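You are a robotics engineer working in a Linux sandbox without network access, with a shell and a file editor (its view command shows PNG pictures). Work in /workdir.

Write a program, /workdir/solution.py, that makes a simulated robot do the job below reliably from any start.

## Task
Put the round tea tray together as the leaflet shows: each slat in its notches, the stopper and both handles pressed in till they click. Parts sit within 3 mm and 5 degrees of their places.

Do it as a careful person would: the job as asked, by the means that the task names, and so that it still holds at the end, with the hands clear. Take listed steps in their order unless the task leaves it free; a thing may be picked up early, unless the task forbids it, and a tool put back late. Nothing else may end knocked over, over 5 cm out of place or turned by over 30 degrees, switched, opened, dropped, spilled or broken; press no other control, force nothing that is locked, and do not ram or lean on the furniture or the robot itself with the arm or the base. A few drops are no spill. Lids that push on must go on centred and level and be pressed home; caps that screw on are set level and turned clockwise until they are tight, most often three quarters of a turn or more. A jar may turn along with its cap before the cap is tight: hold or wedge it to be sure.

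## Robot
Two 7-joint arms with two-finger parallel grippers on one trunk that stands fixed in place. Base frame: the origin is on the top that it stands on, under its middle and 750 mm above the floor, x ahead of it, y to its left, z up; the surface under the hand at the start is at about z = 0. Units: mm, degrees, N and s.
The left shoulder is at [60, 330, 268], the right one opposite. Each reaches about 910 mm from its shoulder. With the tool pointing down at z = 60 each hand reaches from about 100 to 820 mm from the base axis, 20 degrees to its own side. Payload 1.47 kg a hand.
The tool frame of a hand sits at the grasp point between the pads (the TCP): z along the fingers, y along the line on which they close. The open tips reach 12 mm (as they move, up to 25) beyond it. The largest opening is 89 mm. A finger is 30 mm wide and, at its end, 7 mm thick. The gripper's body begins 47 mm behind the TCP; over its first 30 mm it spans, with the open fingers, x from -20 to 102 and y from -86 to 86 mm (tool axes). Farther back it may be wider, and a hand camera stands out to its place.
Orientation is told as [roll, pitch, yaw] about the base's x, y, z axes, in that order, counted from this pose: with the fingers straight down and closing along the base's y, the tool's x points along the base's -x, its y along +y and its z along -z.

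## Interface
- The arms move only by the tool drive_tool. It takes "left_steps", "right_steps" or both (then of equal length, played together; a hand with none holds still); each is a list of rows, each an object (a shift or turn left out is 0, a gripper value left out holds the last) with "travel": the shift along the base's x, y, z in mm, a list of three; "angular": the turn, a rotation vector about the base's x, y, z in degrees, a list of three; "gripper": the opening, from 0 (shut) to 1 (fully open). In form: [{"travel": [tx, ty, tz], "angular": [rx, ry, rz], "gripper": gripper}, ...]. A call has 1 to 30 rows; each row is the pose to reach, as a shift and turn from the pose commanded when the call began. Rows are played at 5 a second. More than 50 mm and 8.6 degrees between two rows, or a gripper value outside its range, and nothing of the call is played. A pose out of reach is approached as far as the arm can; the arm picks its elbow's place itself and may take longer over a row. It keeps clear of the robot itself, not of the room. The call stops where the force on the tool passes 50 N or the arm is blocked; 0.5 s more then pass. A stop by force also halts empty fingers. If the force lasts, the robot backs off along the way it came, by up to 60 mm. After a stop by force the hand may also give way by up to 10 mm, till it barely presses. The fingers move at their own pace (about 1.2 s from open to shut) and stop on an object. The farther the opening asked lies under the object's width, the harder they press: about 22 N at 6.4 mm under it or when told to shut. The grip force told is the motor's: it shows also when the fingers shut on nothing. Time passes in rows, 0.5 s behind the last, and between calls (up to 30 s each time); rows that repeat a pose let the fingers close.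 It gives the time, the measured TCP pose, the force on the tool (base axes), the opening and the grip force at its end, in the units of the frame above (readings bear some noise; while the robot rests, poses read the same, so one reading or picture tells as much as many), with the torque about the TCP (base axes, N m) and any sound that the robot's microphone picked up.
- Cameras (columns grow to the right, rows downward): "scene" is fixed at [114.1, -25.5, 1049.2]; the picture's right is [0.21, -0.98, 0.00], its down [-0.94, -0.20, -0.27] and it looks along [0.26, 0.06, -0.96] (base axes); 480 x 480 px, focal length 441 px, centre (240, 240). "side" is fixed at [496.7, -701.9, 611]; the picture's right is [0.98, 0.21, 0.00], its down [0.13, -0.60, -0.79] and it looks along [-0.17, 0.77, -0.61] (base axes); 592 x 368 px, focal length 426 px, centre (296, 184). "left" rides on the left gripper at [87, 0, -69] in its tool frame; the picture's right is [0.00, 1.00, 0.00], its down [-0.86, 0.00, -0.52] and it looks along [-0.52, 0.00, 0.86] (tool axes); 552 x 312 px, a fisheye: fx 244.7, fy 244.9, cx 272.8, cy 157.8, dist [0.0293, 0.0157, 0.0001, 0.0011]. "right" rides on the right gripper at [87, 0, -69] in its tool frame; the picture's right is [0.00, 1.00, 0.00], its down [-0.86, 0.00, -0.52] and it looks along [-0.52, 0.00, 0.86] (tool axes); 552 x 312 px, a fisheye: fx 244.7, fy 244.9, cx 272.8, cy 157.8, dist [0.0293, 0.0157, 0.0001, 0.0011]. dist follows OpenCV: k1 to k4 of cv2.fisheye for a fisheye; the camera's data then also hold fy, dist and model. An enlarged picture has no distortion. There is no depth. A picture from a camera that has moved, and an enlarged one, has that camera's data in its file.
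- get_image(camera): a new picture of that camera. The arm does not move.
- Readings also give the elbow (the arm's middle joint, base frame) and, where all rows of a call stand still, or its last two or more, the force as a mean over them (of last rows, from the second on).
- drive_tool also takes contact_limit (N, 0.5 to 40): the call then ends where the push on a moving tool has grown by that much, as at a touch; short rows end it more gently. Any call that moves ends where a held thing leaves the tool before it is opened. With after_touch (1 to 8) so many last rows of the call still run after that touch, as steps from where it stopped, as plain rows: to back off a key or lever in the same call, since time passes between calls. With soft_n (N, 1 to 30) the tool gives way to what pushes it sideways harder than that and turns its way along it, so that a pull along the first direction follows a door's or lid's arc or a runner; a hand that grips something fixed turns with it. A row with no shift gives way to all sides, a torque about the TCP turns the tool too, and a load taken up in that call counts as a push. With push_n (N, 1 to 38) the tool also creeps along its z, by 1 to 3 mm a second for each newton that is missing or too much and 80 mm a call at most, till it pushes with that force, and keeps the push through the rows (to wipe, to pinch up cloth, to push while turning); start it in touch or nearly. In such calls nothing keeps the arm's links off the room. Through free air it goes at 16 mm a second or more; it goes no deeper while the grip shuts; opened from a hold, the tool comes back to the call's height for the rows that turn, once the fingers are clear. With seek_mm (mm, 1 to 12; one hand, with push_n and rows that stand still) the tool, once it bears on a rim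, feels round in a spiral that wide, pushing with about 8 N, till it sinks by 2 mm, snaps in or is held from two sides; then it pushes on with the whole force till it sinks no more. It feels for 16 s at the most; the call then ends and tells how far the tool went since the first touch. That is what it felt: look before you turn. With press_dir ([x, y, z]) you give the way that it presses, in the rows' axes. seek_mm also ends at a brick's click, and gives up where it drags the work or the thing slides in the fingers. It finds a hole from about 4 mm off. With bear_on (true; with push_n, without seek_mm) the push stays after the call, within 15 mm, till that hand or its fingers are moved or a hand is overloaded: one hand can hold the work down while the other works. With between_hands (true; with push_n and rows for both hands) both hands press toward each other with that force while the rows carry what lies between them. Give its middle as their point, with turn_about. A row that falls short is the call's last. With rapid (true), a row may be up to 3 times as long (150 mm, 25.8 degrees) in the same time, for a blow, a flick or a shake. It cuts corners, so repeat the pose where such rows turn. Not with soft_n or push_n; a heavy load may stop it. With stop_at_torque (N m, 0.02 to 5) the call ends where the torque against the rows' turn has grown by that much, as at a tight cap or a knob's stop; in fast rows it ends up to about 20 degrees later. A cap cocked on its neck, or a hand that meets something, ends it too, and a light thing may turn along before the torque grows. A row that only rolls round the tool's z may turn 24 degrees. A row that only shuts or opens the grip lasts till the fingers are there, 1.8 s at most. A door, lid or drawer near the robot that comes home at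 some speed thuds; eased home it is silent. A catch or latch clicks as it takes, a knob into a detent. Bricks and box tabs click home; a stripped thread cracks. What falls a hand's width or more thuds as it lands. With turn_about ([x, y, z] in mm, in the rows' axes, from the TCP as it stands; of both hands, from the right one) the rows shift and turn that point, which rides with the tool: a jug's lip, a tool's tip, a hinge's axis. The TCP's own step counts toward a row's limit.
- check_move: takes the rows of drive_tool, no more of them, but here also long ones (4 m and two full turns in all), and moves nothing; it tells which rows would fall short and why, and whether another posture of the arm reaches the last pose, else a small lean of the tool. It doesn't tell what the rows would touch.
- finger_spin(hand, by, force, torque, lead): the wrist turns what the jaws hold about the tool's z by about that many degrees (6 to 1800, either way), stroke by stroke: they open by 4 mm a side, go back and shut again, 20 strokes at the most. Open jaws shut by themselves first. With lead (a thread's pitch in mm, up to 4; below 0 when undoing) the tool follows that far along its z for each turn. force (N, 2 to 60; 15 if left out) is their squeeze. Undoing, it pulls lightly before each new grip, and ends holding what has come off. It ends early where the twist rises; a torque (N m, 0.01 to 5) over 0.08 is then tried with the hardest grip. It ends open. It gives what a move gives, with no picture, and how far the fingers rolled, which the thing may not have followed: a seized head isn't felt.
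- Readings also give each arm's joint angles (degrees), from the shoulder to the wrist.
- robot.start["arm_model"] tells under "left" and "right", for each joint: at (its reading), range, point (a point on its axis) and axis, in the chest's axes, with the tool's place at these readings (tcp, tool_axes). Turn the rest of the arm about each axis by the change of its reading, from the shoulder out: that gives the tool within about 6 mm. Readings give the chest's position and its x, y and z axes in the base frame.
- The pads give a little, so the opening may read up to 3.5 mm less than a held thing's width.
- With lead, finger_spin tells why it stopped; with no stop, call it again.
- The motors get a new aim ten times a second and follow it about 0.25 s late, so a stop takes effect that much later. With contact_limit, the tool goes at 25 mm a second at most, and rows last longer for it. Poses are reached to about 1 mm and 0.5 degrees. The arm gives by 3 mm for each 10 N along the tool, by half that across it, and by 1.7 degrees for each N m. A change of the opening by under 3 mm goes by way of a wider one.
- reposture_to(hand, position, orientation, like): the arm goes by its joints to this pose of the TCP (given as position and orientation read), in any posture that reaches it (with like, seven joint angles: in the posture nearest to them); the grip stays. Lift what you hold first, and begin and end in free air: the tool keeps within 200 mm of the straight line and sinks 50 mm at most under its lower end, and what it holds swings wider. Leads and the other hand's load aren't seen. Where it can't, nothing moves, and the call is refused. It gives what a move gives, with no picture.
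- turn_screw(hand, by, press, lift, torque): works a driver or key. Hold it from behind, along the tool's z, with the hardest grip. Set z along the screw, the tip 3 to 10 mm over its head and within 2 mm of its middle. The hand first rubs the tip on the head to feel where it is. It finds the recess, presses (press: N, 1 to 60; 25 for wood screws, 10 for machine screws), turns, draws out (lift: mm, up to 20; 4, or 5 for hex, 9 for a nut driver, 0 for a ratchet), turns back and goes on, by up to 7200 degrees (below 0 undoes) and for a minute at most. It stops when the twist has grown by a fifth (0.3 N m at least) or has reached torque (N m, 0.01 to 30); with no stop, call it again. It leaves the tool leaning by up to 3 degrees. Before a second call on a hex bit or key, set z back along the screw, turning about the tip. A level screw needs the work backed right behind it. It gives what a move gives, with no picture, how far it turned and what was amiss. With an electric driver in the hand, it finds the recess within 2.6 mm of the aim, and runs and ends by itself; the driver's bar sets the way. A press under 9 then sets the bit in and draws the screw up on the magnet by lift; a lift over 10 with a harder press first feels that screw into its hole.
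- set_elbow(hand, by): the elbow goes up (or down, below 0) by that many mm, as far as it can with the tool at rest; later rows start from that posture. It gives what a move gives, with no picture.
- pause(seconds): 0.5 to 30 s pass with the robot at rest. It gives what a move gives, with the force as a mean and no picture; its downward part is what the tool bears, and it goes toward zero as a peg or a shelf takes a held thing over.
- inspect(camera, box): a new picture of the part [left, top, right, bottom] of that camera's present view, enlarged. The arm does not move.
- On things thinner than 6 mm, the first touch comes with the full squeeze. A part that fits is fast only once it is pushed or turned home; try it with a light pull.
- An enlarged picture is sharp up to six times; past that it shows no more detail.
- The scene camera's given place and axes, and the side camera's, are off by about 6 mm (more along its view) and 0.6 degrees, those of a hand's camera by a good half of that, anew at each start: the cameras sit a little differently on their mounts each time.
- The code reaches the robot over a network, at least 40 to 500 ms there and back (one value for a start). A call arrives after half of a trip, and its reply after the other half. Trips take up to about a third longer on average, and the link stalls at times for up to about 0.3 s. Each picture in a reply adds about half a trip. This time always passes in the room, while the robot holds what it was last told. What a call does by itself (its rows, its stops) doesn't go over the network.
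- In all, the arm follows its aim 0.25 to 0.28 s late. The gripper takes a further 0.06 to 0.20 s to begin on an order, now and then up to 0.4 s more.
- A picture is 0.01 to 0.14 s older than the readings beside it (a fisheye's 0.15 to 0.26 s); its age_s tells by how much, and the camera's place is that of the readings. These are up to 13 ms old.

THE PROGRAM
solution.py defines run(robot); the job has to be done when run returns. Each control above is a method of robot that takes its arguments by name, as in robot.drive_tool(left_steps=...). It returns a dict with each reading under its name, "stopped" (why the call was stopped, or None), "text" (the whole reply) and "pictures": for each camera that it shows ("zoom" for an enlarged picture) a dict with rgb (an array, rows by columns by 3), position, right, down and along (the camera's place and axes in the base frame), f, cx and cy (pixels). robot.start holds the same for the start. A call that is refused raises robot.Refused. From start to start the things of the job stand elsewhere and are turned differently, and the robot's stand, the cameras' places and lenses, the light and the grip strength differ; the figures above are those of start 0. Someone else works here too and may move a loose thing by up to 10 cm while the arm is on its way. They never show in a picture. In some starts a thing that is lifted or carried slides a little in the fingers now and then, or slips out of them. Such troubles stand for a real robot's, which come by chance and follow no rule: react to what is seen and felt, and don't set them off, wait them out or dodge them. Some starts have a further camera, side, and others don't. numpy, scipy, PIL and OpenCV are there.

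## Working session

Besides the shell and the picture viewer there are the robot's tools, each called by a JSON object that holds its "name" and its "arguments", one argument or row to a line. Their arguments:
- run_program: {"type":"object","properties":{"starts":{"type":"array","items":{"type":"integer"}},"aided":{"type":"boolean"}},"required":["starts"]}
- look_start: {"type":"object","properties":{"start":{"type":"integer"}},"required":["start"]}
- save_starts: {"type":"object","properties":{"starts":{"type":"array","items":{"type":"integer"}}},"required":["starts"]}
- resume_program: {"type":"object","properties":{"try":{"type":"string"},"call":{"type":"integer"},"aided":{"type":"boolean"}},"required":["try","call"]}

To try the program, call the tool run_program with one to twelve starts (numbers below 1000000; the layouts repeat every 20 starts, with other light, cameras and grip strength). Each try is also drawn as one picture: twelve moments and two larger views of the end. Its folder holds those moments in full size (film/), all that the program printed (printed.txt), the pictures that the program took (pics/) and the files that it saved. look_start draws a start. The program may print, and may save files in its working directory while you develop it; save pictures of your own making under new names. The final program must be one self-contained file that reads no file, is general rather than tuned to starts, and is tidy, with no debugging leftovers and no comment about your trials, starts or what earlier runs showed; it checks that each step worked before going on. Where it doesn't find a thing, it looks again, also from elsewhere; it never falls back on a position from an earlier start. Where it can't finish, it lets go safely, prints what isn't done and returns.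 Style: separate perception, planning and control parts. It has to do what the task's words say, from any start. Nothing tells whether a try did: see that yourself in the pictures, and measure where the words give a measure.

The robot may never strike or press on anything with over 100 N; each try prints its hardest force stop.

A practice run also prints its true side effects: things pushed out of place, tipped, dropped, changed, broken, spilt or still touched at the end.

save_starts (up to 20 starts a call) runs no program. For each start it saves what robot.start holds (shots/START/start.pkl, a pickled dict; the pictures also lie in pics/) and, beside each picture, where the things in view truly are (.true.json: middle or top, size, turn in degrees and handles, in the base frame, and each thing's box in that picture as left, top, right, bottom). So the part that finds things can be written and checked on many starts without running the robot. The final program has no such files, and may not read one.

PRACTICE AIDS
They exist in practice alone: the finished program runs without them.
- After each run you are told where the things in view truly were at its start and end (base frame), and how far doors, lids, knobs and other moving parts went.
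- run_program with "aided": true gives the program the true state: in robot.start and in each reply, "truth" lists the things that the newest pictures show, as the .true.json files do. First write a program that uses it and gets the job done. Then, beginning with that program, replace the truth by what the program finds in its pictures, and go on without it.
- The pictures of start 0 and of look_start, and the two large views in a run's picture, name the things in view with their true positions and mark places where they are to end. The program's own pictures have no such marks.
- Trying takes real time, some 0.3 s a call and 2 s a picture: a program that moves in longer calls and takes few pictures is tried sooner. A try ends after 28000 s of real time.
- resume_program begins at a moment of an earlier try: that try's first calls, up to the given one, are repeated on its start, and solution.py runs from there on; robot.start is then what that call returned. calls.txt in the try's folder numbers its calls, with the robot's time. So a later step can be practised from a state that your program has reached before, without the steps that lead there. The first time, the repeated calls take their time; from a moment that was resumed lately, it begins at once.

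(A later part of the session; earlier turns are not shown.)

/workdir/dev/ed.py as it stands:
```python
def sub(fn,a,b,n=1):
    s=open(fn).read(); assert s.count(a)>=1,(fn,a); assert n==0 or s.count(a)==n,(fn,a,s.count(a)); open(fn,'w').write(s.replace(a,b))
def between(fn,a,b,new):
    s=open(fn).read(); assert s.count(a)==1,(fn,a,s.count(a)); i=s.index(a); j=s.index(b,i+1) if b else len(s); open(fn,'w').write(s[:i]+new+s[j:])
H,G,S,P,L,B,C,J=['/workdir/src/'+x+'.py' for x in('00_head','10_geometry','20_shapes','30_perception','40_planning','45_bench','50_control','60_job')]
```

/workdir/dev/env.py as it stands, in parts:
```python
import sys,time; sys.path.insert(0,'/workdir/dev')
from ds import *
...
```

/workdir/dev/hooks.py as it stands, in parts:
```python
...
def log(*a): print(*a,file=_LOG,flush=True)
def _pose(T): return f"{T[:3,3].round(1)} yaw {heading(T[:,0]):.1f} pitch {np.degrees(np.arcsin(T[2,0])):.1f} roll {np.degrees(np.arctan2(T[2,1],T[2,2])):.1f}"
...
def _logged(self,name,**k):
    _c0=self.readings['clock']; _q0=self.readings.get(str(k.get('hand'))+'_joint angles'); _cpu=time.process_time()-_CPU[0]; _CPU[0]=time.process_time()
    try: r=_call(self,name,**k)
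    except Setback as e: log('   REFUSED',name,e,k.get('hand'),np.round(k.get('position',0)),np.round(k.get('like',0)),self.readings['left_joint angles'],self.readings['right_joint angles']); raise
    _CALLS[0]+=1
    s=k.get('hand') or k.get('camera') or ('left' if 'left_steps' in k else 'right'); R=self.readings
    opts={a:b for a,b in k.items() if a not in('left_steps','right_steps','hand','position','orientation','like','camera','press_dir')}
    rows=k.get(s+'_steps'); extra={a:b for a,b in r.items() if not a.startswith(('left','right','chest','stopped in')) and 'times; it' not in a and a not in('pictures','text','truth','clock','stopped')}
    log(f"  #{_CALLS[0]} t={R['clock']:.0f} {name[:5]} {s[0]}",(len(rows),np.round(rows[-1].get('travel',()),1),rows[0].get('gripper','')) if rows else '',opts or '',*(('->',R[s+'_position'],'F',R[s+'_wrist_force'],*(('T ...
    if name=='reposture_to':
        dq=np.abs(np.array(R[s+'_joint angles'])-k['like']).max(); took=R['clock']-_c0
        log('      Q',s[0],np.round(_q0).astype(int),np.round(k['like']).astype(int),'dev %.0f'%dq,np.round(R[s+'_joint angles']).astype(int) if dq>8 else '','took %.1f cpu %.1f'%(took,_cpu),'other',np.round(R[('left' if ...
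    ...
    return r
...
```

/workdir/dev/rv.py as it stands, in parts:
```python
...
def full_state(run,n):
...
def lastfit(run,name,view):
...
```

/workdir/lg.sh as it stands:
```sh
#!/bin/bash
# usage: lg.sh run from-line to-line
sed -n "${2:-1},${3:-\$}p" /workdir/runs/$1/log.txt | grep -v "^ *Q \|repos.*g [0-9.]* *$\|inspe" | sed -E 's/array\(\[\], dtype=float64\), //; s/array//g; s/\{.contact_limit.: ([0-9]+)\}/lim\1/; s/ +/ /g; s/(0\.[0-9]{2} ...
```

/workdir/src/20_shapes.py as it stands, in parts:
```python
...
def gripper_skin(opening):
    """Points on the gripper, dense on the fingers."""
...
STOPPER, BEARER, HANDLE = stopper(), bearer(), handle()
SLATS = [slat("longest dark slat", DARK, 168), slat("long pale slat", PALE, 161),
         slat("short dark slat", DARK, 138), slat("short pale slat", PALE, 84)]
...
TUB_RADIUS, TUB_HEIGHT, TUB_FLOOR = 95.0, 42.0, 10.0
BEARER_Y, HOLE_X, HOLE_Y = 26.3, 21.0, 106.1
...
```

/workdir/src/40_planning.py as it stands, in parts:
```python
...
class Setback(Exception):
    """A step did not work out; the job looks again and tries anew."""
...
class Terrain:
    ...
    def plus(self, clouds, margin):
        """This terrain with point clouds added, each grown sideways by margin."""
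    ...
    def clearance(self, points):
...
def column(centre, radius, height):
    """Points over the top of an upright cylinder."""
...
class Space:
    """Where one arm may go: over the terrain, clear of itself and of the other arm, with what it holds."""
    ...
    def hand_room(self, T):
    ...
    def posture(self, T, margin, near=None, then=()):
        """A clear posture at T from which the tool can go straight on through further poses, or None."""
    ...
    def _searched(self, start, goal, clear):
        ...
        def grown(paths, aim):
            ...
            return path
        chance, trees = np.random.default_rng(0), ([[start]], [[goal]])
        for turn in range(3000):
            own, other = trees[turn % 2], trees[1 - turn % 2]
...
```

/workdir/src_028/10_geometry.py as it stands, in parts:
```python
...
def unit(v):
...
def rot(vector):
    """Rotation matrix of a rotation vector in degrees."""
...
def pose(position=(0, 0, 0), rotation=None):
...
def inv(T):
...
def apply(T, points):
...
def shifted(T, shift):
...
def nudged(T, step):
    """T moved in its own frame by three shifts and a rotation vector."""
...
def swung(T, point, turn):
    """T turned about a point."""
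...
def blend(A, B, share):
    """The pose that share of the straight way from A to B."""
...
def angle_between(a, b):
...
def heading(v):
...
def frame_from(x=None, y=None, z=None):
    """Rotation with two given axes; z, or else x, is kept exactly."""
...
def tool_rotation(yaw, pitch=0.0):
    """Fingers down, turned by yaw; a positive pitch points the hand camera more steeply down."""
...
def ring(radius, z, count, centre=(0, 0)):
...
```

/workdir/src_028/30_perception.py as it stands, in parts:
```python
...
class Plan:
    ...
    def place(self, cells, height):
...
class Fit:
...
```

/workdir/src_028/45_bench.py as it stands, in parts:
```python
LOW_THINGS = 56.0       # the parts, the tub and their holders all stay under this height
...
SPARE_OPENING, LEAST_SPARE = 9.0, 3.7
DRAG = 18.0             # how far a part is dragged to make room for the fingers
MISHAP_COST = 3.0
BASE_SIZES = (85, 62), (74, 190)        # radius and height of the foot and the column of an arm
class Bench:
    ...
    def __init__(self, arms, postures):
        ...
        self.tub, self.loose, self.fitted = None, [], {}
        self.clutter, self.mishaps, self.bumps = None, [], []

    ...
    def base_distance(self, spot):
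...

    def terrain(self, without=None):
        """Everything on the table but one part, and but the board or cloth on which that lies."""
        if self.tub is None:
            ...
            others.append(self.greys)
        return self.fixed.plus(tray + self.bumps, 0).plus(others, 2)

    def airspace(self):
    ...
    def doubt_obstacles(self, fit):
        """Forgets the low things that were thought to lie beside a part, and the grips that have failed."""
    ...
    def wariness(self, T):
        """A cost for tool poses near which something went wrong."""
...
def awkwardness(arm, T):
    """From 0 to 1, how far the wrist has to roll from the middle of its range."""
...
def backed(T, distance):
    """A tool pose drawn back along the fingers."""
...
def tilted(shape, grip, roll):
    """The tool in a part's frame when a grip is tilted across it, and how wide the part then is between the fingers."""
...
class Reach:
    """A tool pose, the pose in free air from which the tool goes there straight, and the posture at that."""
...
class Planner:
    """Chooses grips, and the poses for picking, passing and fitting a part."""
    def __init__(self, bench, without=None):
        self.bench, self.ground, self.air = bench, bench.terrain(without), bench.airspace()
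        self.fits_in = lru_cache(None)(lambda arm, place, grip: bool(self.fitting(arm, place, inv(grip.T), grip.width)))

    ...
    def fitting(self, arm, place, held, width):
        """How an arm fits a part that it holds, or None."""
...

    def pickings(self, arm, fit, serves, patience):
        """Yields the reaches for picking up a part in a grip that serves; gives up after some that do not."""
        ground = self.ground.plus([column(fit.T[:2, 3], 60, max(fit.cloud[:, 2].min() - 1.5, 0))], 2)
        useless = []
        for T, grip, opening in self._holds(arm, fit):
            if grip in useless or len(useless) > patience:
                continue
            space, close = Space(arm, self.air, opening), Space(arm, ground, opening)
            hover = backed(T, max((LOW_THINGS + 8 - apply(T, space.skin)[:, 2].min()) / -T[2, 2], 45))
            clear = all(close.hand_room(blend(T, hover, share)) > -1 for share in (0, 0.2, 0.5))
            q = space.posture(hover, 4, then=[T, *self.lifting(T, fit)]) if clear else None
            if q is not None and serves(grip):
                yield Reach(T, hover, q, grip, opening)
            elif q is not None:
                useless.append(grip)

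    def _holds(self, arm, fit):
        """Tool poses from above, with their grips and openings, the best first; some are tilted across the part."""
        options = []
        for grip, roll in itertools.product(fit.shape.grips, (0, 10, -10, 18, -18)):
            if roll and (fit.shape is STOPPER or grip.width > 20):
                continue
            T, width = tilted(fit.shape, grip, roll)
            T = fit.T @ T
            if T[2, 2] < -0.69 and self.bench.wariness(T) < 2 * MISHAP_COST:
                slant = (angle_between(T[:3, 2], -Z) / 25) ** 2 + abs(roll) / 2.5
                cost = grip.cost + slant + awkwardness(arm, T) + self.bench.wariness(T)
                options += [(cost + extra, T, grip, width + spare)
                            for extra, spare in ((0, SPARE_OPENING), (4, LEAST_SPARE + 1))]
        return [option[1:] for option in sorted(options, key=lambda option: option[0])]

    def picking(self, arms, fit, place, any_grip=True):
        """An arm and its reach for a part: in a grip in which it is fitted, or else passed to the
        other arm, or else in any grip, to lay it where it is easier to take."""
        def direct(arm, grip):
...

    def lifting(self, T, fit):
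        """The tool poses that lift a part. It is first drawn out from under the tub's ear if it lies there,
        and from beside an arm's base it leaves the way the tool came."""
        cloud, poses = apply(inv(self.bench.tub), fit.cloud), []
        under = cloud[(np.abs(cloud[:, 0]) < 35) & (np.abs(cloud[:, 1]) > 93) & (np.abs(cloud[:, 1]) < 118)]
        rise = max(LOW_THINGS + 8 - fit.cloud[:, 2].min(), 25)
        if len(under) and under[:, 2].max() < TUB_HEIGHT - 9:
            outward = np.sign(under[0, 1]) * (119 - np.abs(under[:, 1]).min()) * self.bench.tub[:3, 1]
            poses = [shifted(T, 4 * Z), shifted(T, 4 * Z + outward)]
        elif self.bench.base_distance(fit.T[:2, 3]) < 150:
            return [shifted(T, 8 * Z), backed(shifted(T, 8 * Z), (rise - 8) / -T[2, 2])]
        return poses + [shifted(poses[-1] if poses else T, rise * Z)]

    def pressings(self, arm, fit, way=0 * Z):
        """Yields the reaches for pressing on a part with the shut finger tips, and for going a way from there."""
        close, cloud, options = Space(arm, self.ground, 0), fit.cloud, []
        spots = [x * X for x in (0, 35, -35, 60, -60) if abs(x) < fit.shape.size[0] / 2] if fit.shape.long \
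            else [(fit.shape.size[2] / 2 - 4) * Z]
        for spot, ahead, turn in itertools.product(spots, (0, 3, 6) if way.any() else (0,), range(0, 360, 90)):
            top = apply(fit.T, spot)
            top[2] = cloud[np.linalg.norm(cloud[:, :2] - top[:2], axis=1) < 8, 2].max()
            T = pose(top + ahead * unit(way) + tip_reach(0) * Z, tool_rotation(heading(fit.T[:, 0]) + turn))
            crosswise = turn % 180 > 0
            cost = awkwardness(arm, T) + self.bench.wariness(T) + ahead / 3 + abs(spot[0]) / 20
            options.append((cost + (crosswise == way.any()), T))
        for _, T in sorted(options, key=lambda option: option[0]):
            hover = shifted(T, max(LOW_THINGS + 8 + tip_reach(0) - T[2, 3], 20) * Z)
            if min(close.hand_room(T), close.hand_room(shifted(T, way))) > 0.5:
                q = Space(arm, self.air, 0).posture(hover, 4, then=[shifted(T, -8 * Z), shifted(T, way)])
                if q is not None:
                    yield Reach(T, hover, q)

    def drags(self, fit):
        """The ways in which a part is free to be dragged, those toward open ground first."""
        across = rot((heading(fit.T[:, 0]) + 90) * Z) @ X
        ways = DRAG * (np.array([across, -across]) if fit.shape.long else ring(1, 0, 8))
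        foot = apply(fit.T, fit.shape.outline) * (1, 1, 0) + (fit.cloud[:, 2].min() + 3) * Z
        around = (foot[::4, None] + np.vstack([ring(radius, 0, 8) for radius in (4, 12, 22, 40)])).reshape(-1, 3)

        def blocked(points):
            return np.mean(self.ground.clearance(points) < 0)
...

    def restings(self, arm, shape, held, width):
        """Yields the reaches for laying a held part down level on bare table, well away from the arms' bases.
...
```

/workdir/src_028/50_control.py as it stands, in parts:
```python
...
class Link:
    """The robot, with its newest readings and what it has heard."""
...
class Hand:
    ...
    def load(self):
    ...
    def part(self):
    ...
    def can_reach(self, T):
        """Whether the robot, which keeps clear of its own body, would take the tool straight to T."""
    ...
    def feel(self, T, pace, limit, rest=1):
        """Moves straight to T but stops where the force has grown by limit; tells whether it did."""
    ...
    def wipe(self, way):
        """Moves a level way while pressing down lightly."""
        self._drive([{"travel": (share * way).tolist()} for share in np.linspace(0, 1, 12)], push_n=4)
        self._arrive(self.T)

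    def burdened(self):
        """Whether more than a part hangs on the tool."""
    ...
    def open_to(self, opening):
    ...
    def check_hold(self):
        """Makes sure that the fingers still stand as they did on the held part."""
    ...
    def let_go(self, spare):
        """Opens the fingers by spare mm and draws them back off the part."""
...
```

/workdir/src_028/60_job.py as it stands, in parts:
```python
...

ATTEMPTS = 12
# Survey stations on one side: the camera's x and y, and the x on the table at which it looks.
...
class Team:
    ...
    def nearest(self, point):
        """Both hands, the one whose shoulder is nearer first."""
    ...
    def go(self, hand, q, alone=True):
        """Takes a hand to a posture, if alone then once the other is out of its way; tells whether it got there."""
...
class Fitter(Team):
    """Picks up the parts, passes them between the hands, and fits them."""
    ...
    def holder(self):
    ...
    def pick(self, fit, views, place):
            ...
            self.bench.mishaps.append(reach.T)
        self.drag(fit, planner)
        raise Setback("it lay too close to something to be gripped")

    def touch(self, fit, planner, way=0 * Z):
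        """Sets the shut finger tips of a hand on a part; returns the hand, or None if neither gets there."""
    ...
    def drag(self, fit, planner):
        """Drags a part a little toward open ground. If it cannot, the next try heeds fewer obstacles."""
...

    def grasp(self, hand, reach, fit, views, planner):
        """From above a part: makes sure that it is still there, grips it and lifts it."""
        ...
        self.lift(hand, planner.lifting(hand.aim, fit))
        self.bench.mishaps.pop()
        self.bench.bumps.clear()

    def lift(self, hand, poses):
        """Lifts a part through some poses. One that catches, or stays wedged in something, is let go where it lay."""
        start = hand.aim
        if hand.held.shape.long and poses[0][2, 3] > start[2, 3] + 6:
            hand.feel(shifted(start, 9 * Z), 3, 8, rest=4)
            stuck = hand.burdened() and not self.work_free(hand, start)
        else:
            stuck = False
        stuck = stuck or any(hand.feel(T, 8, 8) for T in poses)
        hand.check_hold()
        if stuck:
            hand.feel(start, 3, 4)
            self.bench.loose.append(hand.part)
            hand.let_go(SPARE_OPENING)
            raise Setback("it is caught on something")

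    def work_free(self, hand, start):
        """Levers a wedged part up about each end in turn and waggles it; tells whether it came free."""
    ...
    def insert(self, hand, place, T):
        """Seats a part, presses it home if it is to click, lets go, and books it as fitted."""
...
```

```bash
cd /workdir/dev && cat > /tmp/e1.py <<'E'
import sys; sys.path.insert(0,'/workdir/dev')
from ed import *
sub(L,'for turn in range(3000):','for turn in range(1600):')
# ---- bench
sub(B,'''DRAG = 18.0             # how far a part is dragged to make room for the fingers
''','''NUDGE, LONG_NUDGE = 18.0, 32.0      # how far a part is moved to make room for the fingers; a long one lengthwise
''')
sub(B,'''    def terrain(self, without=None):
        """Everything on the table but one part, and but the board or cloth on which that lies."""''','''    def terrain(self, without=None, berth=2):
        """Everything on the table but one part, and but the board or cloth on which that lies."""''')
sub(B,'plus(others, 2)','plus(others, berth)')
sub(B,'''        self.bench, self.ground, self.air = bench, bench.terrain(without), bench.airspace()
''','''        self.bench, self.ground, self.air = bench, bench.terrain(without), bench.airspace()
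''')
between(B,'    def pickings(self','    def picking(self','''    def pickings(self, arm, fit, serves, patience):
        """Yields the reaches for picking up a part in a grip that serves; gives up after some that do not."""
        support = [column(fit.T[:2, 3], 60, max(fit.cloud[:, 2].min() - 1.5, 0))]
        roomy, tight = (ground.plus(support, 2) for ground in (self.ground, self.bench.terrain(fit, berth=0)))
        useless = []
        for T, grip, opening, squeezed in self._holds(arm, fit):
            if grip in useless or len(useless) > patience:
                continue
            space, close = Space(arm, self.air, opening), Space(arm, tight if squeezed else roomy, opening)
            hover = backed(T, max((LOW_THINGS + 8 - apply(T, space.skin)[:, 2].min()) / -T[2, 2], 45))
            clear = all(close.hand_room(blend(T, hover, share)) > -1 for share in (0, 0.2, 0.5))
            q = space.posture(hover, 4, then=[T, *self.lifting(T, fit)]) if clear else None
            if q is not None and serves(grip):
                yield Reach(T, hover, q, grip, opening)
            elif q is not None:
                useless.append(grip)

    def _holds(self, arm, fit):
        """Tool poses from above with their grips and openings, and whether the fingers are to squeeze in
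        close by other parts; the best first. Some are tilted across the part."""
        options = []
        for grip, roll in itertools.product(fit.shape.grips, (0, 10, -10, 18, -18)):
            if roll and (fit.shape is STOPPER or grip.width > 20):
                continue
            T, width = tilted(fit.shape, grip, roll)
            T = fit.T @ T
            if T[2, 2] < -0.69 and self.bench.wariness(T) < 2 * MISHAP_COST:
                slant = (angle_between(T[:3, 2], -Z) / 25) ** 2 + abs(roll) / 2.5
                cost = grip.cost + slant + awkwardness(arm, T) + self.bench.wariness(T)
                options += [(cost + extra, T, grip, width + spare, spare == LEAST_SPARE)
                            for extra, spare in ((0, SPARE_OPENING), (4, LEAST_SPARE + 1), (10, LEAST_SPARE))]
        return [option[1:] for option in sorted(options, key=lambda option: option[0])]

''')
between(B,'    def lifting(self','    def restings(self','''    def lifting(self, T, fit):
        """The tool poses that lift a part; the last but one just clears its holder. Before that, a part under the
        tub's ear is drawn out, and a handle that stands aslant is set upright, as a pin may be cocked in a socket.
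        From beside an arm's base the part leaves the way the tool came."""
        cloud, poses = apply(inv(self.bench.tub), fit.cloud), [T]
        under = cloud[(np.abs(cloud[:, 0]) < 35) & (np.abs(cloud[:, 1]) > 93) & (np.abs(cloud[:, 1]) < 118)]
        slant = angle_between(fit.T[:3, 2], Z)
        if len(under) and under[:, 2].max() < TUB_HEIGHT - 9:
            outward = np.sign(under[0, 1]) * (119 - np.abs(under[:, 1]).min()) * self.bench.tub[:3, 1]
            poses += [shifted(T, 4 * Z), shifted(T, 4 * Z + outward)]
        elif fit.shape is HANDLE and 4 < slant < 30:
            pin = max(apply(fit.T, [(s * HOLE_X, 0, -18) for s in (1, -1)]), key=lambda point: point[2])
            poses.append(swung(T, pin, slant * unit(np.cross(fit.T[:3, 2], Z))))
        clear, rise = shifted(poses[-1], 9 * Z), max(LOW_THINGS - fit.cloud[:, 2].min(), 16)
        by_base = self.bench.base_distance(fit.T[:2, 3]) < 150
        return poses[1:] + [clear, backed(clear, rise / -T[2, 2]) if by_base else shifted(clear, rise * Z)]

    def touches(self, arm, fit, way=0 * Z, behind=False):
        """Yields the reaches that set the shut finger tips on a part, or else behind it, for going a way from there."""
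        close, options = Space(arm, self.ground, 0), []
        leans = [0 * X] + [lean * axis for lean in (18, 34) for axis in ring(1, 0, 8)] * bool(way.any())
        for turn, lean in itertools.product(range(0, 360, 90), leans):
            R = rot(lean) @ tool_rotation(heading(fit.T[:, 0]) + turn)
            for cost, position in self._behind(fit, R, way) if behind else self._on_top(fit, R, way):
                T, crosswise = pose(position, R), turn % 180 > 0
                cost += awkwardness(arm, T) + self.bench.wariness(T) + np.linalg.norm(lean) / 9
                options.append((cost + (not behind and crosswise == way.any()), T))
        for _, T in sorted(options, key=lambda option: option[0]):
            end = shifted(T, way + 3 * behind * unit(way))
            if all(close.hand_room(blend(T, end, share)) > 0.5 for share in (0, 1, 0.5)):
                hover = shifted(T, max(LOW_THINGS + 8 - apply(T, close.skin)[:, 2].min(), 20) * Z)
                q = Space(arm, self.air, 0).posture(hover, 4, then=[shifted(T, -5 * Z), end])
                if q is not None:
                    yield Reach(T, hover, q)

    @staticmethod
    def _on_top(fit, R, way):
        """Yields costs and places of the tool, turned by R, at which the shut tips stand on a part."""
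        tips, cloud = gripper_skin(0) @ R.T, fit.cloud
        lowest = tips[tips[:, 2] < tips[:, 2].min() + 0.3].mean(0)
        spots = [x * X for x in (0, 25, -25, 35, -35, 60, -60) if abs(x) < fit.shape.size[0] / 2] if fit.shape.long \\
            else [(fit.shape.size[2] / 2 - 4) * Z]
        for spot in spots:
            top = apply(fit.T, spot)
            top[2] = cloud[np.linalg.norm(cloud[:, :2] - top[:2], axis=1) < 8, 2].max()
            for ahead in (0, 3, 6) if way.any() else (0,):
                yield ahead / 3 + abs(spot[0]) / 20, top + ahead * unit(way) - lowest

    @staticmethod
    def _behind(fit, R, way):
        """Yields costs and places of the tool, turned by R, at which the shut tips stand just behind a part."""
        axes = frame_from(x=way, z=Z)
        tips, cloud = gripper_skin(0) @ R.T @ axes, fit.cloud @ axes
        low, high = cloud.min(0), cloud.max(0)
        height = low[2] + min(0.45 * (high[2] - low[2]), 9) - tips[:, 2].min()
        tips = tips[tips[:, 2] + height < high[2]]
        for aside in np.array([0, 0.3, -0.3]) * (high[1] - low[1]):
            line = (low[1] + high[1]) / 2 + aside
            back = cloud[np.abs(cloud[:, 1] - line) < np.ptp(tips[:, 1]) / 2, 0].min()
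            yield abs(aside) / 20, axes @ (back - 3 - tips[:, 0].max(), line - tips[:, 1].mean(), height)

    def nudges(self, fit):
        """The ways in which a part is free to be moved, those toward open ground first, and whether it is to be
        pushed from behind or, which is less sure, dragged under the finger tips."""
        along, across = rot(heading(fit.T[:, 0]) * Z).T[:2]
        ways = NUDGE * ring(1, 0, 8)
        if fit.shape.long:
            ways = [s * way for s in (1, -1) for way in (NUDGE * across, LONG_NUDGE * along)]
        foot = apply(fit.T, fit.shape.outline) * (1, 1, 0) + (fit.cloud[:, 2].min() + 3) * Z
        around = (foot[::4, None] + np.vstack([ring(radius, 0, 8) for radius in (4, 12, 22, 40)])).reshape(-1, 3)

        def blocked(points):
            return np.mean(self.ground.clearance(points) < 0)

        def cost(nudge):
            way, behind = nudge
            toward_bumps = sum(unit(bump.mean(0) - fit.T[:3, 3]) @ unit(way) for bump in self.bench.bumps)
            tried = sum(pushed == behind and angle_between(way, other) < 30 for other, pushed in self.bench.nudged)
            return 10 * blocked(around + way) + toward_bumps + 2 * tried - 0.7 * behind

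        free = [way for way in ways if max(blocked(foot + way / 2), blocked(foot + way) - 0.1) < blocked(foot) + 0.1]
        return sorted(itertools.product(free, (True, False)), key=cost)

''')
sub(B,'self.clutter, self.mishaps, self.bumps = None, [], []','self.clutter, self.mishaps, self.bumps, self.nudged = None, [], [], []')
# ---- control
sub(C,'''for share in np.linspace(0, 1, 12)], push_n=4)''','''for share in np.linspace(0, 1, 12)],
                    push_n=4, press_dir=[0, 0, -1])''')
# ---- job
sub(J,'        self.drag(fit, planner)\n','        self.make_room(fit, planner)\n')
between(J,'    def touch(self','    def grasp(self','''    def touch(self, fit, planner, way=0 * Z, behind=False):
        """Sets the shut finger tips of a hand on a part or behind it; returns the hand, or None if neither gets there."""
        for hand in self.nearest(fit.T[:3, 3]):
            for reach in itertools.islice(planner.touches(hand.arm, fit, way, behind), 3):
                hand.open_to(0)
                if not self.go(hand, reach.q) or not hand.can_reach(reach.T):
                    continue
                hand.feel(shifted(reach.T, 15 * Z), 8, 3) or hand.feel(shifted(reach.T, 0 if behind else -5 * Z), 1.2, 3)
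                if hand.T[2, 3] - reach.T[2, 3] < 5:
                    return hand
                self.bench.mishaps.append(reach.T)
                hand.line(shifted(hand.aim, 50 * Z), 15)
        return None

    def slide(self, fit, planner, way, behind=False):
        """Slides a part a level way with the shut finger tips; tells whether a hand got there."""
        hand = self.touch(fit, planner, way, behind)
        if hand is None:
            return False
        if behind:
            hand.feel(shifted(hand.aim, way + 3 * unit(way)), 2.5, 4)
            hand.line(shifted(hand.aim, -3 * unit(way)))
        else:
            hand.wipe(way)
        hand.line(shifted(hand.aim, 50 * Z), 15)
        return True

    def make_room(self, fit, planner):
        """Moves a part a little toward open ground. If it cannot, the next try heeds fewer obstacles."""
        for way, behind in planner.nudges(fit):
            if self.slide(fit, planner, way, behind):
                self.bench.nudged.append((way, behind))
                self.bench.bumps.clear()
                fit.T = shifted(fit.T, way if behind else way / 2)
                return
        self.bench.doubt_obstacles(fit)

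''')
sub(J,'''        self.bench.mishaps.pop()
        self.bench.bumps.clear()
''','''        self.bench.mishaps.pop()
        self.bench.bumps, self.bench.nudged = [], []
''')
between(J,'    def lift(self','    def work_free(','''    def lift(self, hand, poses):
        """Lifts a part through some poses. One that catches, or stays wedged in something, is let go where it lay."""
        start, (*first, clear, high) = hand.aim, poses
        stuck = any(hand.feel(T, 3, 8) for T in first)
        if not stuck:
            hand.feel(clear, 3, 8, rest=4)
            hand.check_hold()
            stuck = (hand.burdened() and not self.work_free(hand, (first or [start])[-1])) or hand.feel(high, 8, 8)
        hand.check_hold()
        if stuck:
            hand.feel(start, 3, 4)
            self.bench.loose.append(hand.part)
            hand.let_go(SPARE_OPENING)
            raise Setback("it is caught on something")

''')
sub(J,'hand.feel(shifted(reach.T, 0 if behind else -5 * Z), 1.2, 3)','hand.feel(shifted(reach.T, (0 if behind else -5) * Z), 1.2, 3)')
sub('/workdir/dev/hooks.py',"'drag',","'make_room',")
E
python /tmp/e1.py; cat > t1.py <<'E'
from rv import *
np.set_printoptions(precision=1,suppress=True,linewidth=200)
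def case(run,st,view,shape,pl):
    b,arms=full_state(run,st)
    f=Fit(lastfit(run,'measure_part',view)[3],shape,.8)
    b.loose=[x for x in b.loose if np.linalg.norm(x.T[:2,3]-f.T[:2,3])>15 and not (x.shape is shape and np.linalg.norm(x.T[:2,3]-f.T[:2,3])<60)]+[f]
    P=Planner(b,f); t=time.time(); a,r=P.picking(arms[::-1],f,b.places[pl]); print(run,f.T[:3,3],'pick',r and (r.grip.width,r.grip.T[:3,3],r.opening,r.T[:3,2]),'%.1fs'%(time.time()-t))
    for way,behind in P.nudges(f):
        t=time.time(); print('  ',way,behind,[[(r.T[:3,3].round(),r.T[:3,2].round(2),round(heading(r.T[:,0]))) for r in itertools.islice(P.touches(a,f,way,behind),1)] for a in arms],'%.1fs'%(time.time()-t))
case('028_start612',497,546,SLATS[3],8)
case('028_start603',245,247,SLATS[1],5)
E
python t1.py; ls ../runs/028_start619/state*; grep -n "measure_part" ../runs/028_start619/log.txt | head -8 | cut -c1-150
```

```text
028_start612 [518.5 185.    9. ] pick None 0.9s
   [ 2.7 17.8 -0. ] True [[], []] 0.1s
   [ 2.7 17.8 -0. ] False [[(array([520., 197.,  42.]), array([ 0.3, -0. , -0.9]), 82)], [(array([493., 190.,  44.]), array([ 0.2, -0.2, -0.9]), -7)]] 0.2s
   [-31.6   4.8   0. ] True [[], []] 0.1s
   [-31.6   4.8   0. ] False [[(array([520., 197.,  42.]), array([ 0.3, -0. , -0.9]), 82)], [(array([484., 199.,  44.]), array([ 0.2,  0.2, -0.9]), 83)]] 0.3s
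028_start603 [266.8 177.3  20.3] pick (14, array([35. , 22.8,  0. ]), 17.7, array([ 0., -0., -1.])) 1.4s
   [ -0.1 -18.   -0. ] True [[], []] 0.2s
   [-32.    0.1  -0. ] True [[(array([357., 173.,  44.]), array([ 0.,  0., -1.]), 90)], [(array([357., 173.,  44.]), array([ 0.,  0., -1.]), -90)]] 0.1s
   [32.  -0.1  0. ] True [[(array([168., 178.,  44.]), array([ 0.,  0., -1.]), 0)], [(array([176., 176.,  47.]), array([ 0. ,  0.3, -0.9]), -90)]] 0.2s
   [ -0.1 -18.   -0. ] False [[(array([267., 177.,  51.]), array([ 0.,  0., -1.]), 0)], [(array([267., 177.,  51.]), array([ 0.,  0., -1.]), 0)]] 0.4s
   [-32.    0.1  -0. ] False [[(array([267., 177.,  51.]), array([ 0.,  0., -1.]), 0)], [(array([267., 177.,  51.]), array([ 0.,  0., -1.]), 0)]] 0.4s
   [32.  -0.1  0. ] False [[(array([267., 177.,  51.]), array([ 0.,  0., -1.]), 0)], [(array([267., 177.,  51.]), array([ 0.,  0., -1.]), 0)]] 0.4s
../runs/028_start619/state_208.pkl
../runs/028_start619/state_233.pkl
../runs/028_start619/state_257.pkl
../runs/028_start619/state_282.pkl
../runs/028_start619/state_306.pkl
../runs/028_start619/state_331.pkl
../runs/028_start619/state_355.pkl
../runs/028_start619/state_390.pkl
../runs/028_start619/state_424.pkl
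../runs/028_start619/state_463.pkl
../runs/028_start619/state_512.pkl
../runs/028_start619/state_60.pkl
110: measure_part [63, 65] stopper [ 258.6 -190.7   20. ] yaw 69.9 pitch 39.7 roll 14.5 s 0.80 l 68 0.2s
140: measure_part [79, 81] stopper [ 258.6 -190.5   19.8] yaw 70.1 pitch 39.6 roll 14.5 s 0.79 l 68 0.2s
258: measure_part [132, 134] stopper [323.7 -66.9  19.5] yaw 122.2 pitch 78.4 roll -151.0 s 0.85 l 73 0.2s
278: measure_part [142, 144] stopper [322.1 -67.2  19.4] yaw 119.9 pitch 78.6 roll -149.5 s 0.88 l 73 0.2s
298: measure_part [152, 154] stopper [325.5 -57.4  19.4] yaw 126.7 pitch 78.8 roll -152.8 s 0.87 l 72 0.2s
336: measure_part [172, 174] stopper [ 479.3 -298.3    9. ] yaw 6.3 pitch 77.2 roll -141.9 s 0.86 l 75 0.2s
408: measure_part [211, 213] bearer [ 290.2 -239.9   20.8] yaw 87.2 pitch 0.7 roll 0.0 s 0.80 l 724 0.5s
456: measure_part [235, 237] bearer [ 277.7 -136.3   12.5] yaw -0.9 pitch -0.4 roll 0.1 s 0.78 l 592 0.4s
```

```bash
cd /workdir && ./lg.sh 028_start619 108 200 | grep -v "fit in grasp \[[0-9]*\]" | sed -E 's/ from \[.*//' | cut -c1-170 | head -52; n=$(grep -n "met something above" runs/028_start604/log.txt | head -1 | cut -d: -f1); ./lg.sh 028_start604 $((n-32)) $((n+22)) | grep -v "fit in grasp \[[0-9]*\]" | sed -E 's/ from \[.*//' | cut -c1-170
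```

```text
 m_part [63, 65] stopper [258.6 -190.7 20.] yaw 69.9 pitch 39.7 roll 14.5 s 0.80 l 68
== pick stopper[258.6 -190.7 20.] stopper[0. 0. 15.]
 #66 r (2, 0.25) -> [251.3, -187.6, 102.7] F [0.4, 0.4, 0.1] o 23.5 
 #69 check r (5, [-14., 34.5, -57.]) -> [274.2, -243.0, 97.3] F [0.3, -1.1, 0.2] o 23.5 {'every row is in reach': ''}
== grasp right T [259.6 -208.7 40.6] yaw -134.6 pitch -14.4 roll 149.8 grip (14, 0.56, [0.4, -0.2, 27.4]) stopper[258.6 -190.7 20.]
 fit in grasp [63, 65, 70] stopper [257.9 -190.8 18.7] yaw 70.3 pitch 38.3 roll 15.3 s 0.77 l 67
 #71 r (7, [-11.9, 27.2, -46.6]) lim5 -> [261.2, -215.5, 49.9] F [-0.3, -0.6, 0.3] o 23.5 
 #72 r (11, [-2.9, 7.1, -11.7]) lim3 -> [261.2, -213.4, 46.2] F [0.8, -0.3, 0.1] o 23.5 row 6 : TOUCH 
 #73 r (8, [-0.5, 1.1, -1.8]) -> [261.0, -213.1, 46.1] F [-0.2, -4.3, 3.4] T [-0.12, 0.0, 0.04] o 23.5 
 SETBACK grasp Setback the fingers met something on the way down
 SETBACK pick Setback the fingers met something on the way down
== recover
 #74 r (2, 0.30) -> [261.0, -213.2, 46.1] F [0.1, -0.4, -0.3] o 27.5 
 #75 r (9, [12.4, -30.4, 50.2]) lim8 -> [271.8, -244.0, 94.9] F [0.5, -0.3, 0.8] o 27.5 
 #76 r (2, [0., 0., 1.]) lim8 -> [271.9, -243.8, 96.1] F [0.2, -0.3, 0.8] o 27.5 
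== find_part
 m_part [79, 81] stopper [258.6 -190.5 19.8] yaw 70.1 pitch 39.6 roll 14.5 s 0.79 l 68
== pick stopper[258.6 -190.5 19.8] stopper[0. 0. 15.]
 #82 l (2, 0.25) -> [309.3, 329.7, 338.0] F [-0.6, -0.1, -0.8] o 22.7 
 #86 check l (4, [3.5, 20.9, -50.9]) -> [255.4, -232.2, 95.0] F [0.4, 0.3, -0.1] o 22.7 {'every row is in reach': ''}
== grasp left T [259.2 -211.3 44.2] yaw -74.6 pitch -20.7 roll -170.7 grip (14, 2.0, [0.6, 0.4, 32.1]) stopper[258.6 -190.5 19.8]
 fit in grasp [79, 81, 87] stopper [257.8 -190.7 18.4] yaw 68.0 pitch 37.0 roll 16.5 s 0.75 l 68
 #88 l (6, [1.8, 15.4, -39.4]) lim5 -> [257.2, -217.7, 56.4] F [-0.8, 0.1, 0.2] o 22.7 
 #89 l (11, [0.9, 5.3, -12.9]) lim3 -> [258.3, -212.7, 44.8] F [-0.3, 0.5, 1.0] o 22.7 row 11 : TOUCH 
 #90 l (2, 0.0) -> [258.3, -212.8, 44.8] F [-0.1, 0.5, -0.9] o 14.0 
 #91 l (8, [0., 0., 54.8]) lim8 -> [258.2, -212.3, 99.1] F [0.1, 0.6, 0.1] o 14.0 
== line_up left stopper[0. 0. 15.]
== examine left
 m_held [93] stopper [302.2 0. 75.9] yaw 150.3 pitch 1.2 roll 1.2 s 0.90 l 37
 check_held [] stopper [302. 0.1 75.4] yaw 150.3 pitch -0.0 roll 0.2 s 0.89 l 37
 held [-10.7 0.2 32.7] yaw -148.4 pitch -17.2 roll -169.7 14
 m_tub [93] [301.8 -0.2 0.1] yaw 0.1 pitch -0.0 roll -0.0 s 0.86 l 801
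== insert left stopper[0. 0. 15.] [300.7 0. 49.5] yaw 0.1 pitch 20.0 roll 180.0
 #94 l (2, [-0.2, 0.1, 0.4]) -> [300.5, -0.6, 109.7] F [0.0, -0.5, -0.3] o 0.2 row 2 : the held thing left the tool {'heard': 'thud'}
 TEXT left joints allow a turn about the tool's z of: [260.0, -90.0] | heard: thud | stopped in row 2 (left hand): the held thing left the tool; the commanded pose is now
 #95 l (10, [-0.1, 0.1, -50.2]) lim4 -> [300.3, 0.5, 59.0] F [-0.3, -0.3, 0.1] o 0.2 
 #96 l (16, [0., 0., -14.]) lim6 -> [299.8, -0.0, 45.2] F [-0.1, -0.5, 0.7] o 0.2 
 #97 l (2, 0.0) -> [299.8, -0.0, 45.3] F [-0.3, -0.4, -0.5] o 0.2 
 SETBACK insert Dropped it slipped out of the fingers
== recover
 #98 l (2, 0.04) -> [299.8, -0.0, 45.2] F [0.7, 0.4, -0.6] o 4.0 
 #99 l (9, [-20.5, -0., 56.4]) lim8 -> [279.5, -0.5, 100.7] F [-0.9, 0.4, 0.1] o 4.0 
 #100 l (2, [0., 0., 1.]) lim8 -> [279.6, -0.5, 101.8] F [-0.7, 0.6, -0.3] o 4.0 
== find_part
== survey
== pick short pale slat[557.9 206. 8.7] short pale slat[-69. 0. 35.]
 #327 l (2, 0.24) -> [561.8, 208.8, 115.2] F [0.8, -0.5, -0.3] o 21.6 
 #331 check l (4, [0.5, 0.3, -55.6]) -> [557.8, 205.4, 89.1] F [0.6, 0.1, -0.8] o 21.6 {'every row is in reach': ''}
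== grasp left T [557.6 205.9 33.4] yaw -49.9 pitch 0.1 roll -179.4 grip (13, 0.0, [0., 0., 24.7]) short pale slat[557.9 206. 8.7]
 fit in grasp [323, 326, 332] short pale slat [557.9 205.9 8.4] yaw 129.9 pitch 0.3 roll -1.3 s 0.76 l 405
 #333 l (6, [0.4, 0.1, -41.8]) lim5 -> [557.2, 205.1, 46.4] F [0.3, -0.2, -0.9] o 21.6 
 #334 l (11, [0.1, 0.1, -14.]) lim3 -> [557.9, 206.3, 33.5] F [0.2, 0.2, -0.1] o 21.6 
 #335 l (2, 0.0) -> [558.0, 206.3, 33.7] F [0.0, 0.2, 0.2] o 13.3 
 #336 l (8, [0., 0., 9.]) lim8 -> [557.5, 206.2, 41.9] F [0.2, 0.1, 0.4] o 13.3 
 #337 l (8, [0., 0., 53.5]) lim8 -> [557.5, 205.9, 95.6] F [-0.4, 0.1, 0.0] o 12.8 
== line_up left short pale slat[-69. 0. 35.]
== examine left
 m_held [340] short pale slat [231.3 -2.3 70.2] yaw 89.5 pitch -6.4 roll -0.3 s 0.66 l 242
 check_held [] short pale slat [231.4 -1.1 70.8] yaw 89.2 pitch 0.1 roll -0.1 s 0.56 l 207
 held [0.9 -0. 25.3] yaw -179.6 pitch 0.0 roll -180.0 13
 m_tub [340] [301.8 -0.7 0.3] yaw 0.0 pitch 0.0 roll -0.0 s 0.89 l 183
== insert left short pale slat[-69. 0. 35.] [231. 0.4 60.5] yaw -89.8 pitch 0.0 roll -180.0
 #341 l (2, [0.2, 0.5, -0.2]) -> [230.9, 0.7, 95.9] F [1.0, -0.7, 0.4] o 12.8 
 #342 l (6, [0., 0., -25.6]) lim4 -> [231.0, 1.2, 72.6] F [1.2, -0.6, 0.1] o 12.8 row 6 : TOUCH 
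 SETBACK insert Setback it met something above its place
== recover
 #343 l (4, [0., 0., 20.7]) lim8 -> [230.7, 0.5, 94.9] F [0.5, -0.5, 0.1] o 12.8 
== line_up left short pale slat[-69. 0. 35.]
== examine left
 m_held [345] short pale slat [230.9 -2.1 72.7] yaw 89.0 pitch -1.7 roll -0.2 s 0.65 l 214
 check_held [] short pale slat [230.7 -0.8 70.5] yaw 89.1 pitch 0.1 roll 0.0 s 0.59 l 206
 held [1.3 0. 25.3] yaw -179.4 pitch 0.0 roll 180.0 13
 m_tub [345] [301.4 -0.6 0.3] yaw 0.0 pitch 0.0 roll -0.0 s 0.89 l 177
== insert left short pale slat[-69. 0. 35.] [230.9 0.7 60.5] yaw -89.6 pitch 0.0 roll -180.0
 #346 l (2, [-0.1, 0.3, -0.5]) -> [230.7, 0.7, 95.6] F [-1.1, -0.5, -0.2] o 12.8 
 #347 l (6, [0., 0., -25.3]) lim4 -> [231.2, 0.8, 72.4] F [3.0, -0.5, 1.2] o 12.8 
 #348 l (16, [0., 0., -14.]) lim6 -> [231.2, 0.2, 61.7] F [0.3, -0.2, 0.8] o 12.8 row 14 : TOUCH 
 #349 l (2, 0.18) -> [231.2, 0.5, 61.5] F [1.8, -0.4, 0.2] o 15.4 
 #350 l (6, [-0., 0., 25.]) lim6 -> [230.1, 0.1, 87.2] F [-0.7, 0.3, -0.6] o 15.9 
 #351 l (3, [0., 0., 35.]) -> [229.6, -0.7, 119.8] F [0.5, 0.0, 0.4] o 15.9 
== confirm left short pale slat[-69. 0. 35.]
== find_tub left
```

```bash
cd /workdir && sed -i 's/^ATTEMPTS = 12/ATTEMPTS = 16/' src/60_job.py && cat > dev/inject.py <<'E'
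_RNG=[None,None]; _SEEN={}
_call2=Link.call
def _truthful(self,name,**k):
    r=_call2(self,name,**k)
    for t in r.get('truth') or ():
        if t['name'].endswith(('slat','bearer','handle','stopper','board')) and 'centre' in t:
            c=np.array(t['centre'],float); old=_SEEN.setdefault(t['name'],[])
            if _WATCH[0] and t['name'].endswith(_WATCH[0]) and not any(np.linalg.norm(c-o)<2.5 for o in old): log('      TRUE',t['name'],c.round(1),t.get('turn'))
            if not any(np.linalg.norm(c-o)<2.5 for o in old): old.append(c)
    return r
_WATCH=[None]
Link.call=_truthful
_line_up=Fitter.line_up
def _inject(self,hand,place):
    if _RNG[0] is None:
        _RNG[0]=np.random.default_rng(int(abs(sum(self.link.robot.start['left_joint angles']))*1000)); _RNG[1]=set(_RNG[0].choice(12,INJECT,replace=False))
    rng=_RNG[0]; n=self.places.index(place); _WATCH[0]=None
    if n in _RNG[1]:
        _RNG[1].discard(n); mode=rng.choice(['lift','transit','transit','over'])
        reach=Planner(self.bench).fitting(hand.arm,place,hand.held.T,hand.held.width)
        if mode!='lift':
            goal=reach.T[:2,3] if reach else self.bench.tub[:2,3]; share=rng.uniform(.2,.95) if mode=='transit' else 1
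            base=blend(hand.aim,reach.hover,share) if reach else shifted(hand.aim,np.r_[share*(goal-hand.aim[:2,3]),0])
            for up in (rng.uniform(0,30),60,110):
                T=shifted(base,np.r_[rng.normal(size=2)*(6 if mode=='transit' else 1),up]); q=self.space(hand,True).posture(T,4,near=hand.q)
                if q is not None and self.go(hand,q): break
        log('   INJECT',place.shape.name,mode,_pose(hand.part.T)); print('inject',n,mode); _WATCH[0]=place.shape.kind
        hand.open_to(hand.opening+12); hand.open_to(0); hand.check_hold()
    return _line_up(self,hand,place)
Fitter.line_up=_inject
INJECT=5
E
python - <<'E'
import json
print(json.load(open('/workdir/shots/900/pics/000_scene.true.json')) if 0 else str(json.load(open('/workdir/shots/900/pics/000_scene.true.json')))[:600])
E
./b.sh dev/hooks.py dev/inject.py; cd dev; timeout 500 python t_plan.py 0 3 7 12 13 16 | tail -30
```

```text
{'time_s': 0.0, 'things': [{'name': 'longest dark slat', 'centre': [288.0, 245.0, 20.0], 'size': [168.0, 13.0, 14.0], 'yaw': 0.0, 'tilt': 0, 'foot_top_z': [13.0, 27.0], 'box': [114, 224, 144, 308]}, {'name': 'long pale slat', 'centre': [251.0, 392.0, 17.0], 'size': [161.0, 13.0, 14.0], 'yaw': 133.0, 'tilt': 0, 'foot_top_z': [10.0, 24.0], 'box': [14, 245, 91, 289]}, {'name': 'long pale slat', 'centre': [288.0, 303.0, 20.0], 'size': [161.0, 13.0, 14.0], 'yaw': 0.0, 'tilt': 0, 'foot_top_z': [13.0, 27.0], 'box': [86, 220, 115, 299]}, {'name': 'short dark slat', 'centre': [289.0, 216.0, 20.0], 'siz
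2527 solution.py
0 fence 529 0.0 0.0 0.0 0.0 0.0 0.6 0.0 0.0 0.6 0.6>0.0@146 0.0 2.2 5s
3 fence 530 3.4 0.0 0.0 0.0 0.6 0.0 0.6 0.0 0.0 0.0 0.0 0.0 2s
7 fence 571 0.0 0.0 0.0 0.0 0.0 3.5>0.0@205[5s] 1.2>0.0@146[6s] 0.0 0.6 0.0 far1.0>0.3@151 0.0 13s
12 fence 584 2.2 0.0 0.0>0.0@207 0.6 0.0 0.6 0.6 0.0 1.1r 0.0r 1.0>0.3@147 4.6rn 4s
13 fence 484 0.0 2.2 0.0>0.0@167 2.2 0.6>0.0@146 0.0 0.0 0.6 0.6 0.6>0.0@146 0.0 0.0 6s
16 fence 530 0.0 0.0 0.0 0.6>0.0@146 0.6 2.2 0.6 0.0 0.0 0.0 0.0 4.2MOVE 6s
```

```bash
cd /workdir; ls; cat b.sh; cat dev/inject.py; wc -l src/*; ls runs | tail -5
```

```text
__pycache__
b.sh
build.sh
build_x.sh
dev
f.sh
fits.pkl
lg.sh
log.txt
mont.py
old
pics
runs
shots
solution.py
src
src_023
src_026
src_028
start0
truths.py
#!/bin/bash
cd /workdir; ./build.sh src/00_head.py src/10_geometry.py src/20_shapes.py src/30_perception.py src/40_planning.py src/45_bench.py src/50_control.py src/60_job.py "$@"
_RNG=[None,None]; _SEEN={}
_call2=Link.call
def _truthful(self,name,**k):
    r=_call2(self,name,**k)
    for t in r.get('truth') or ():
        if t['name'].endswith(('slat','bearer','handle','stopper','board')) and 'centre' in t:
            c=np.array(t['centre'],float); old=_SEEN.setdefault(t['name'],[])
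            if _WATCH[0] and t['name'].endswith(_WATCH[0]) and not any(np.linalg.norm(c-o)<2.5 for o in old): log('      TRUE',t['name'],c.round(1),t.get('turn'))
            if not any(np.linalg.norm(c-o)<2.5 for o in old): old.append(c)
    return r
_WATCH=[None]
Link.call=_truthful
_line_up=Fitter.line_up
def _inject(self,hand,place):
    if _RNG[0] is None:
        _RNG[0]=np.random.default_rng(int(abs(sum(self.link.robot.start['left_joint angles']))*1000)); _RNG[1]=set(_RNG[0].choice(12,INJECT,replace=False))
    rng=_RNG[0]; n=self.places.index(place); _WATCH[0]=None
    if n in _RNG[1]:
        _RNG[1].discard(n); mode=rng.choice(['lift','transit','transit','over'])
        reach=Planner(self.bench).fitting(hand.arm,place,hand.held.T,hand.held.width)
        if mode!='lift':
            goal=reach.T[:2,3] if reach else self.bench.tub[:2,3]; share=rng.uniform(.2,.95) if mode=='transit' else 1
            base=blend(hand.aim,reach.hover,share) if reach else shifted(hand.aim,np.r_[share*(goal-hand.aim[:2,3]),0])
            for up in (rng.uniform(0,30),60,110):
                T=shifted(base,np.r_[rng.normal(size=2)*(6 if mode=='transit' else 1),up]); q=self.space(hand,True).posture(T,4,near=hand.q)
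                if q is not None and self.go(hand,q): break
        log('   INJECT',place.shape.name,mode,_pose(hand.part.T)); print('inject',n,mode); _WATCH[0]=place.shape.kind
        hand.open_to(hand.opening+12); hand.open_to(0); hand.check_hold()
    return _line_up(self,hand,place)
Fitter.line_up=_inject
INJECT=5
    21 src/00_head.py
   140 src/10_geometry.py
   224 src/20_shapes.py
   512 src/30_perception.py
   333 src/40_planning.py
   377 src/45_bench.py
   209 src/50_control.py
   595 src/60_job.py
  2411 total
028_start613
028_start614
028_start616
028_start618
028_start619
```

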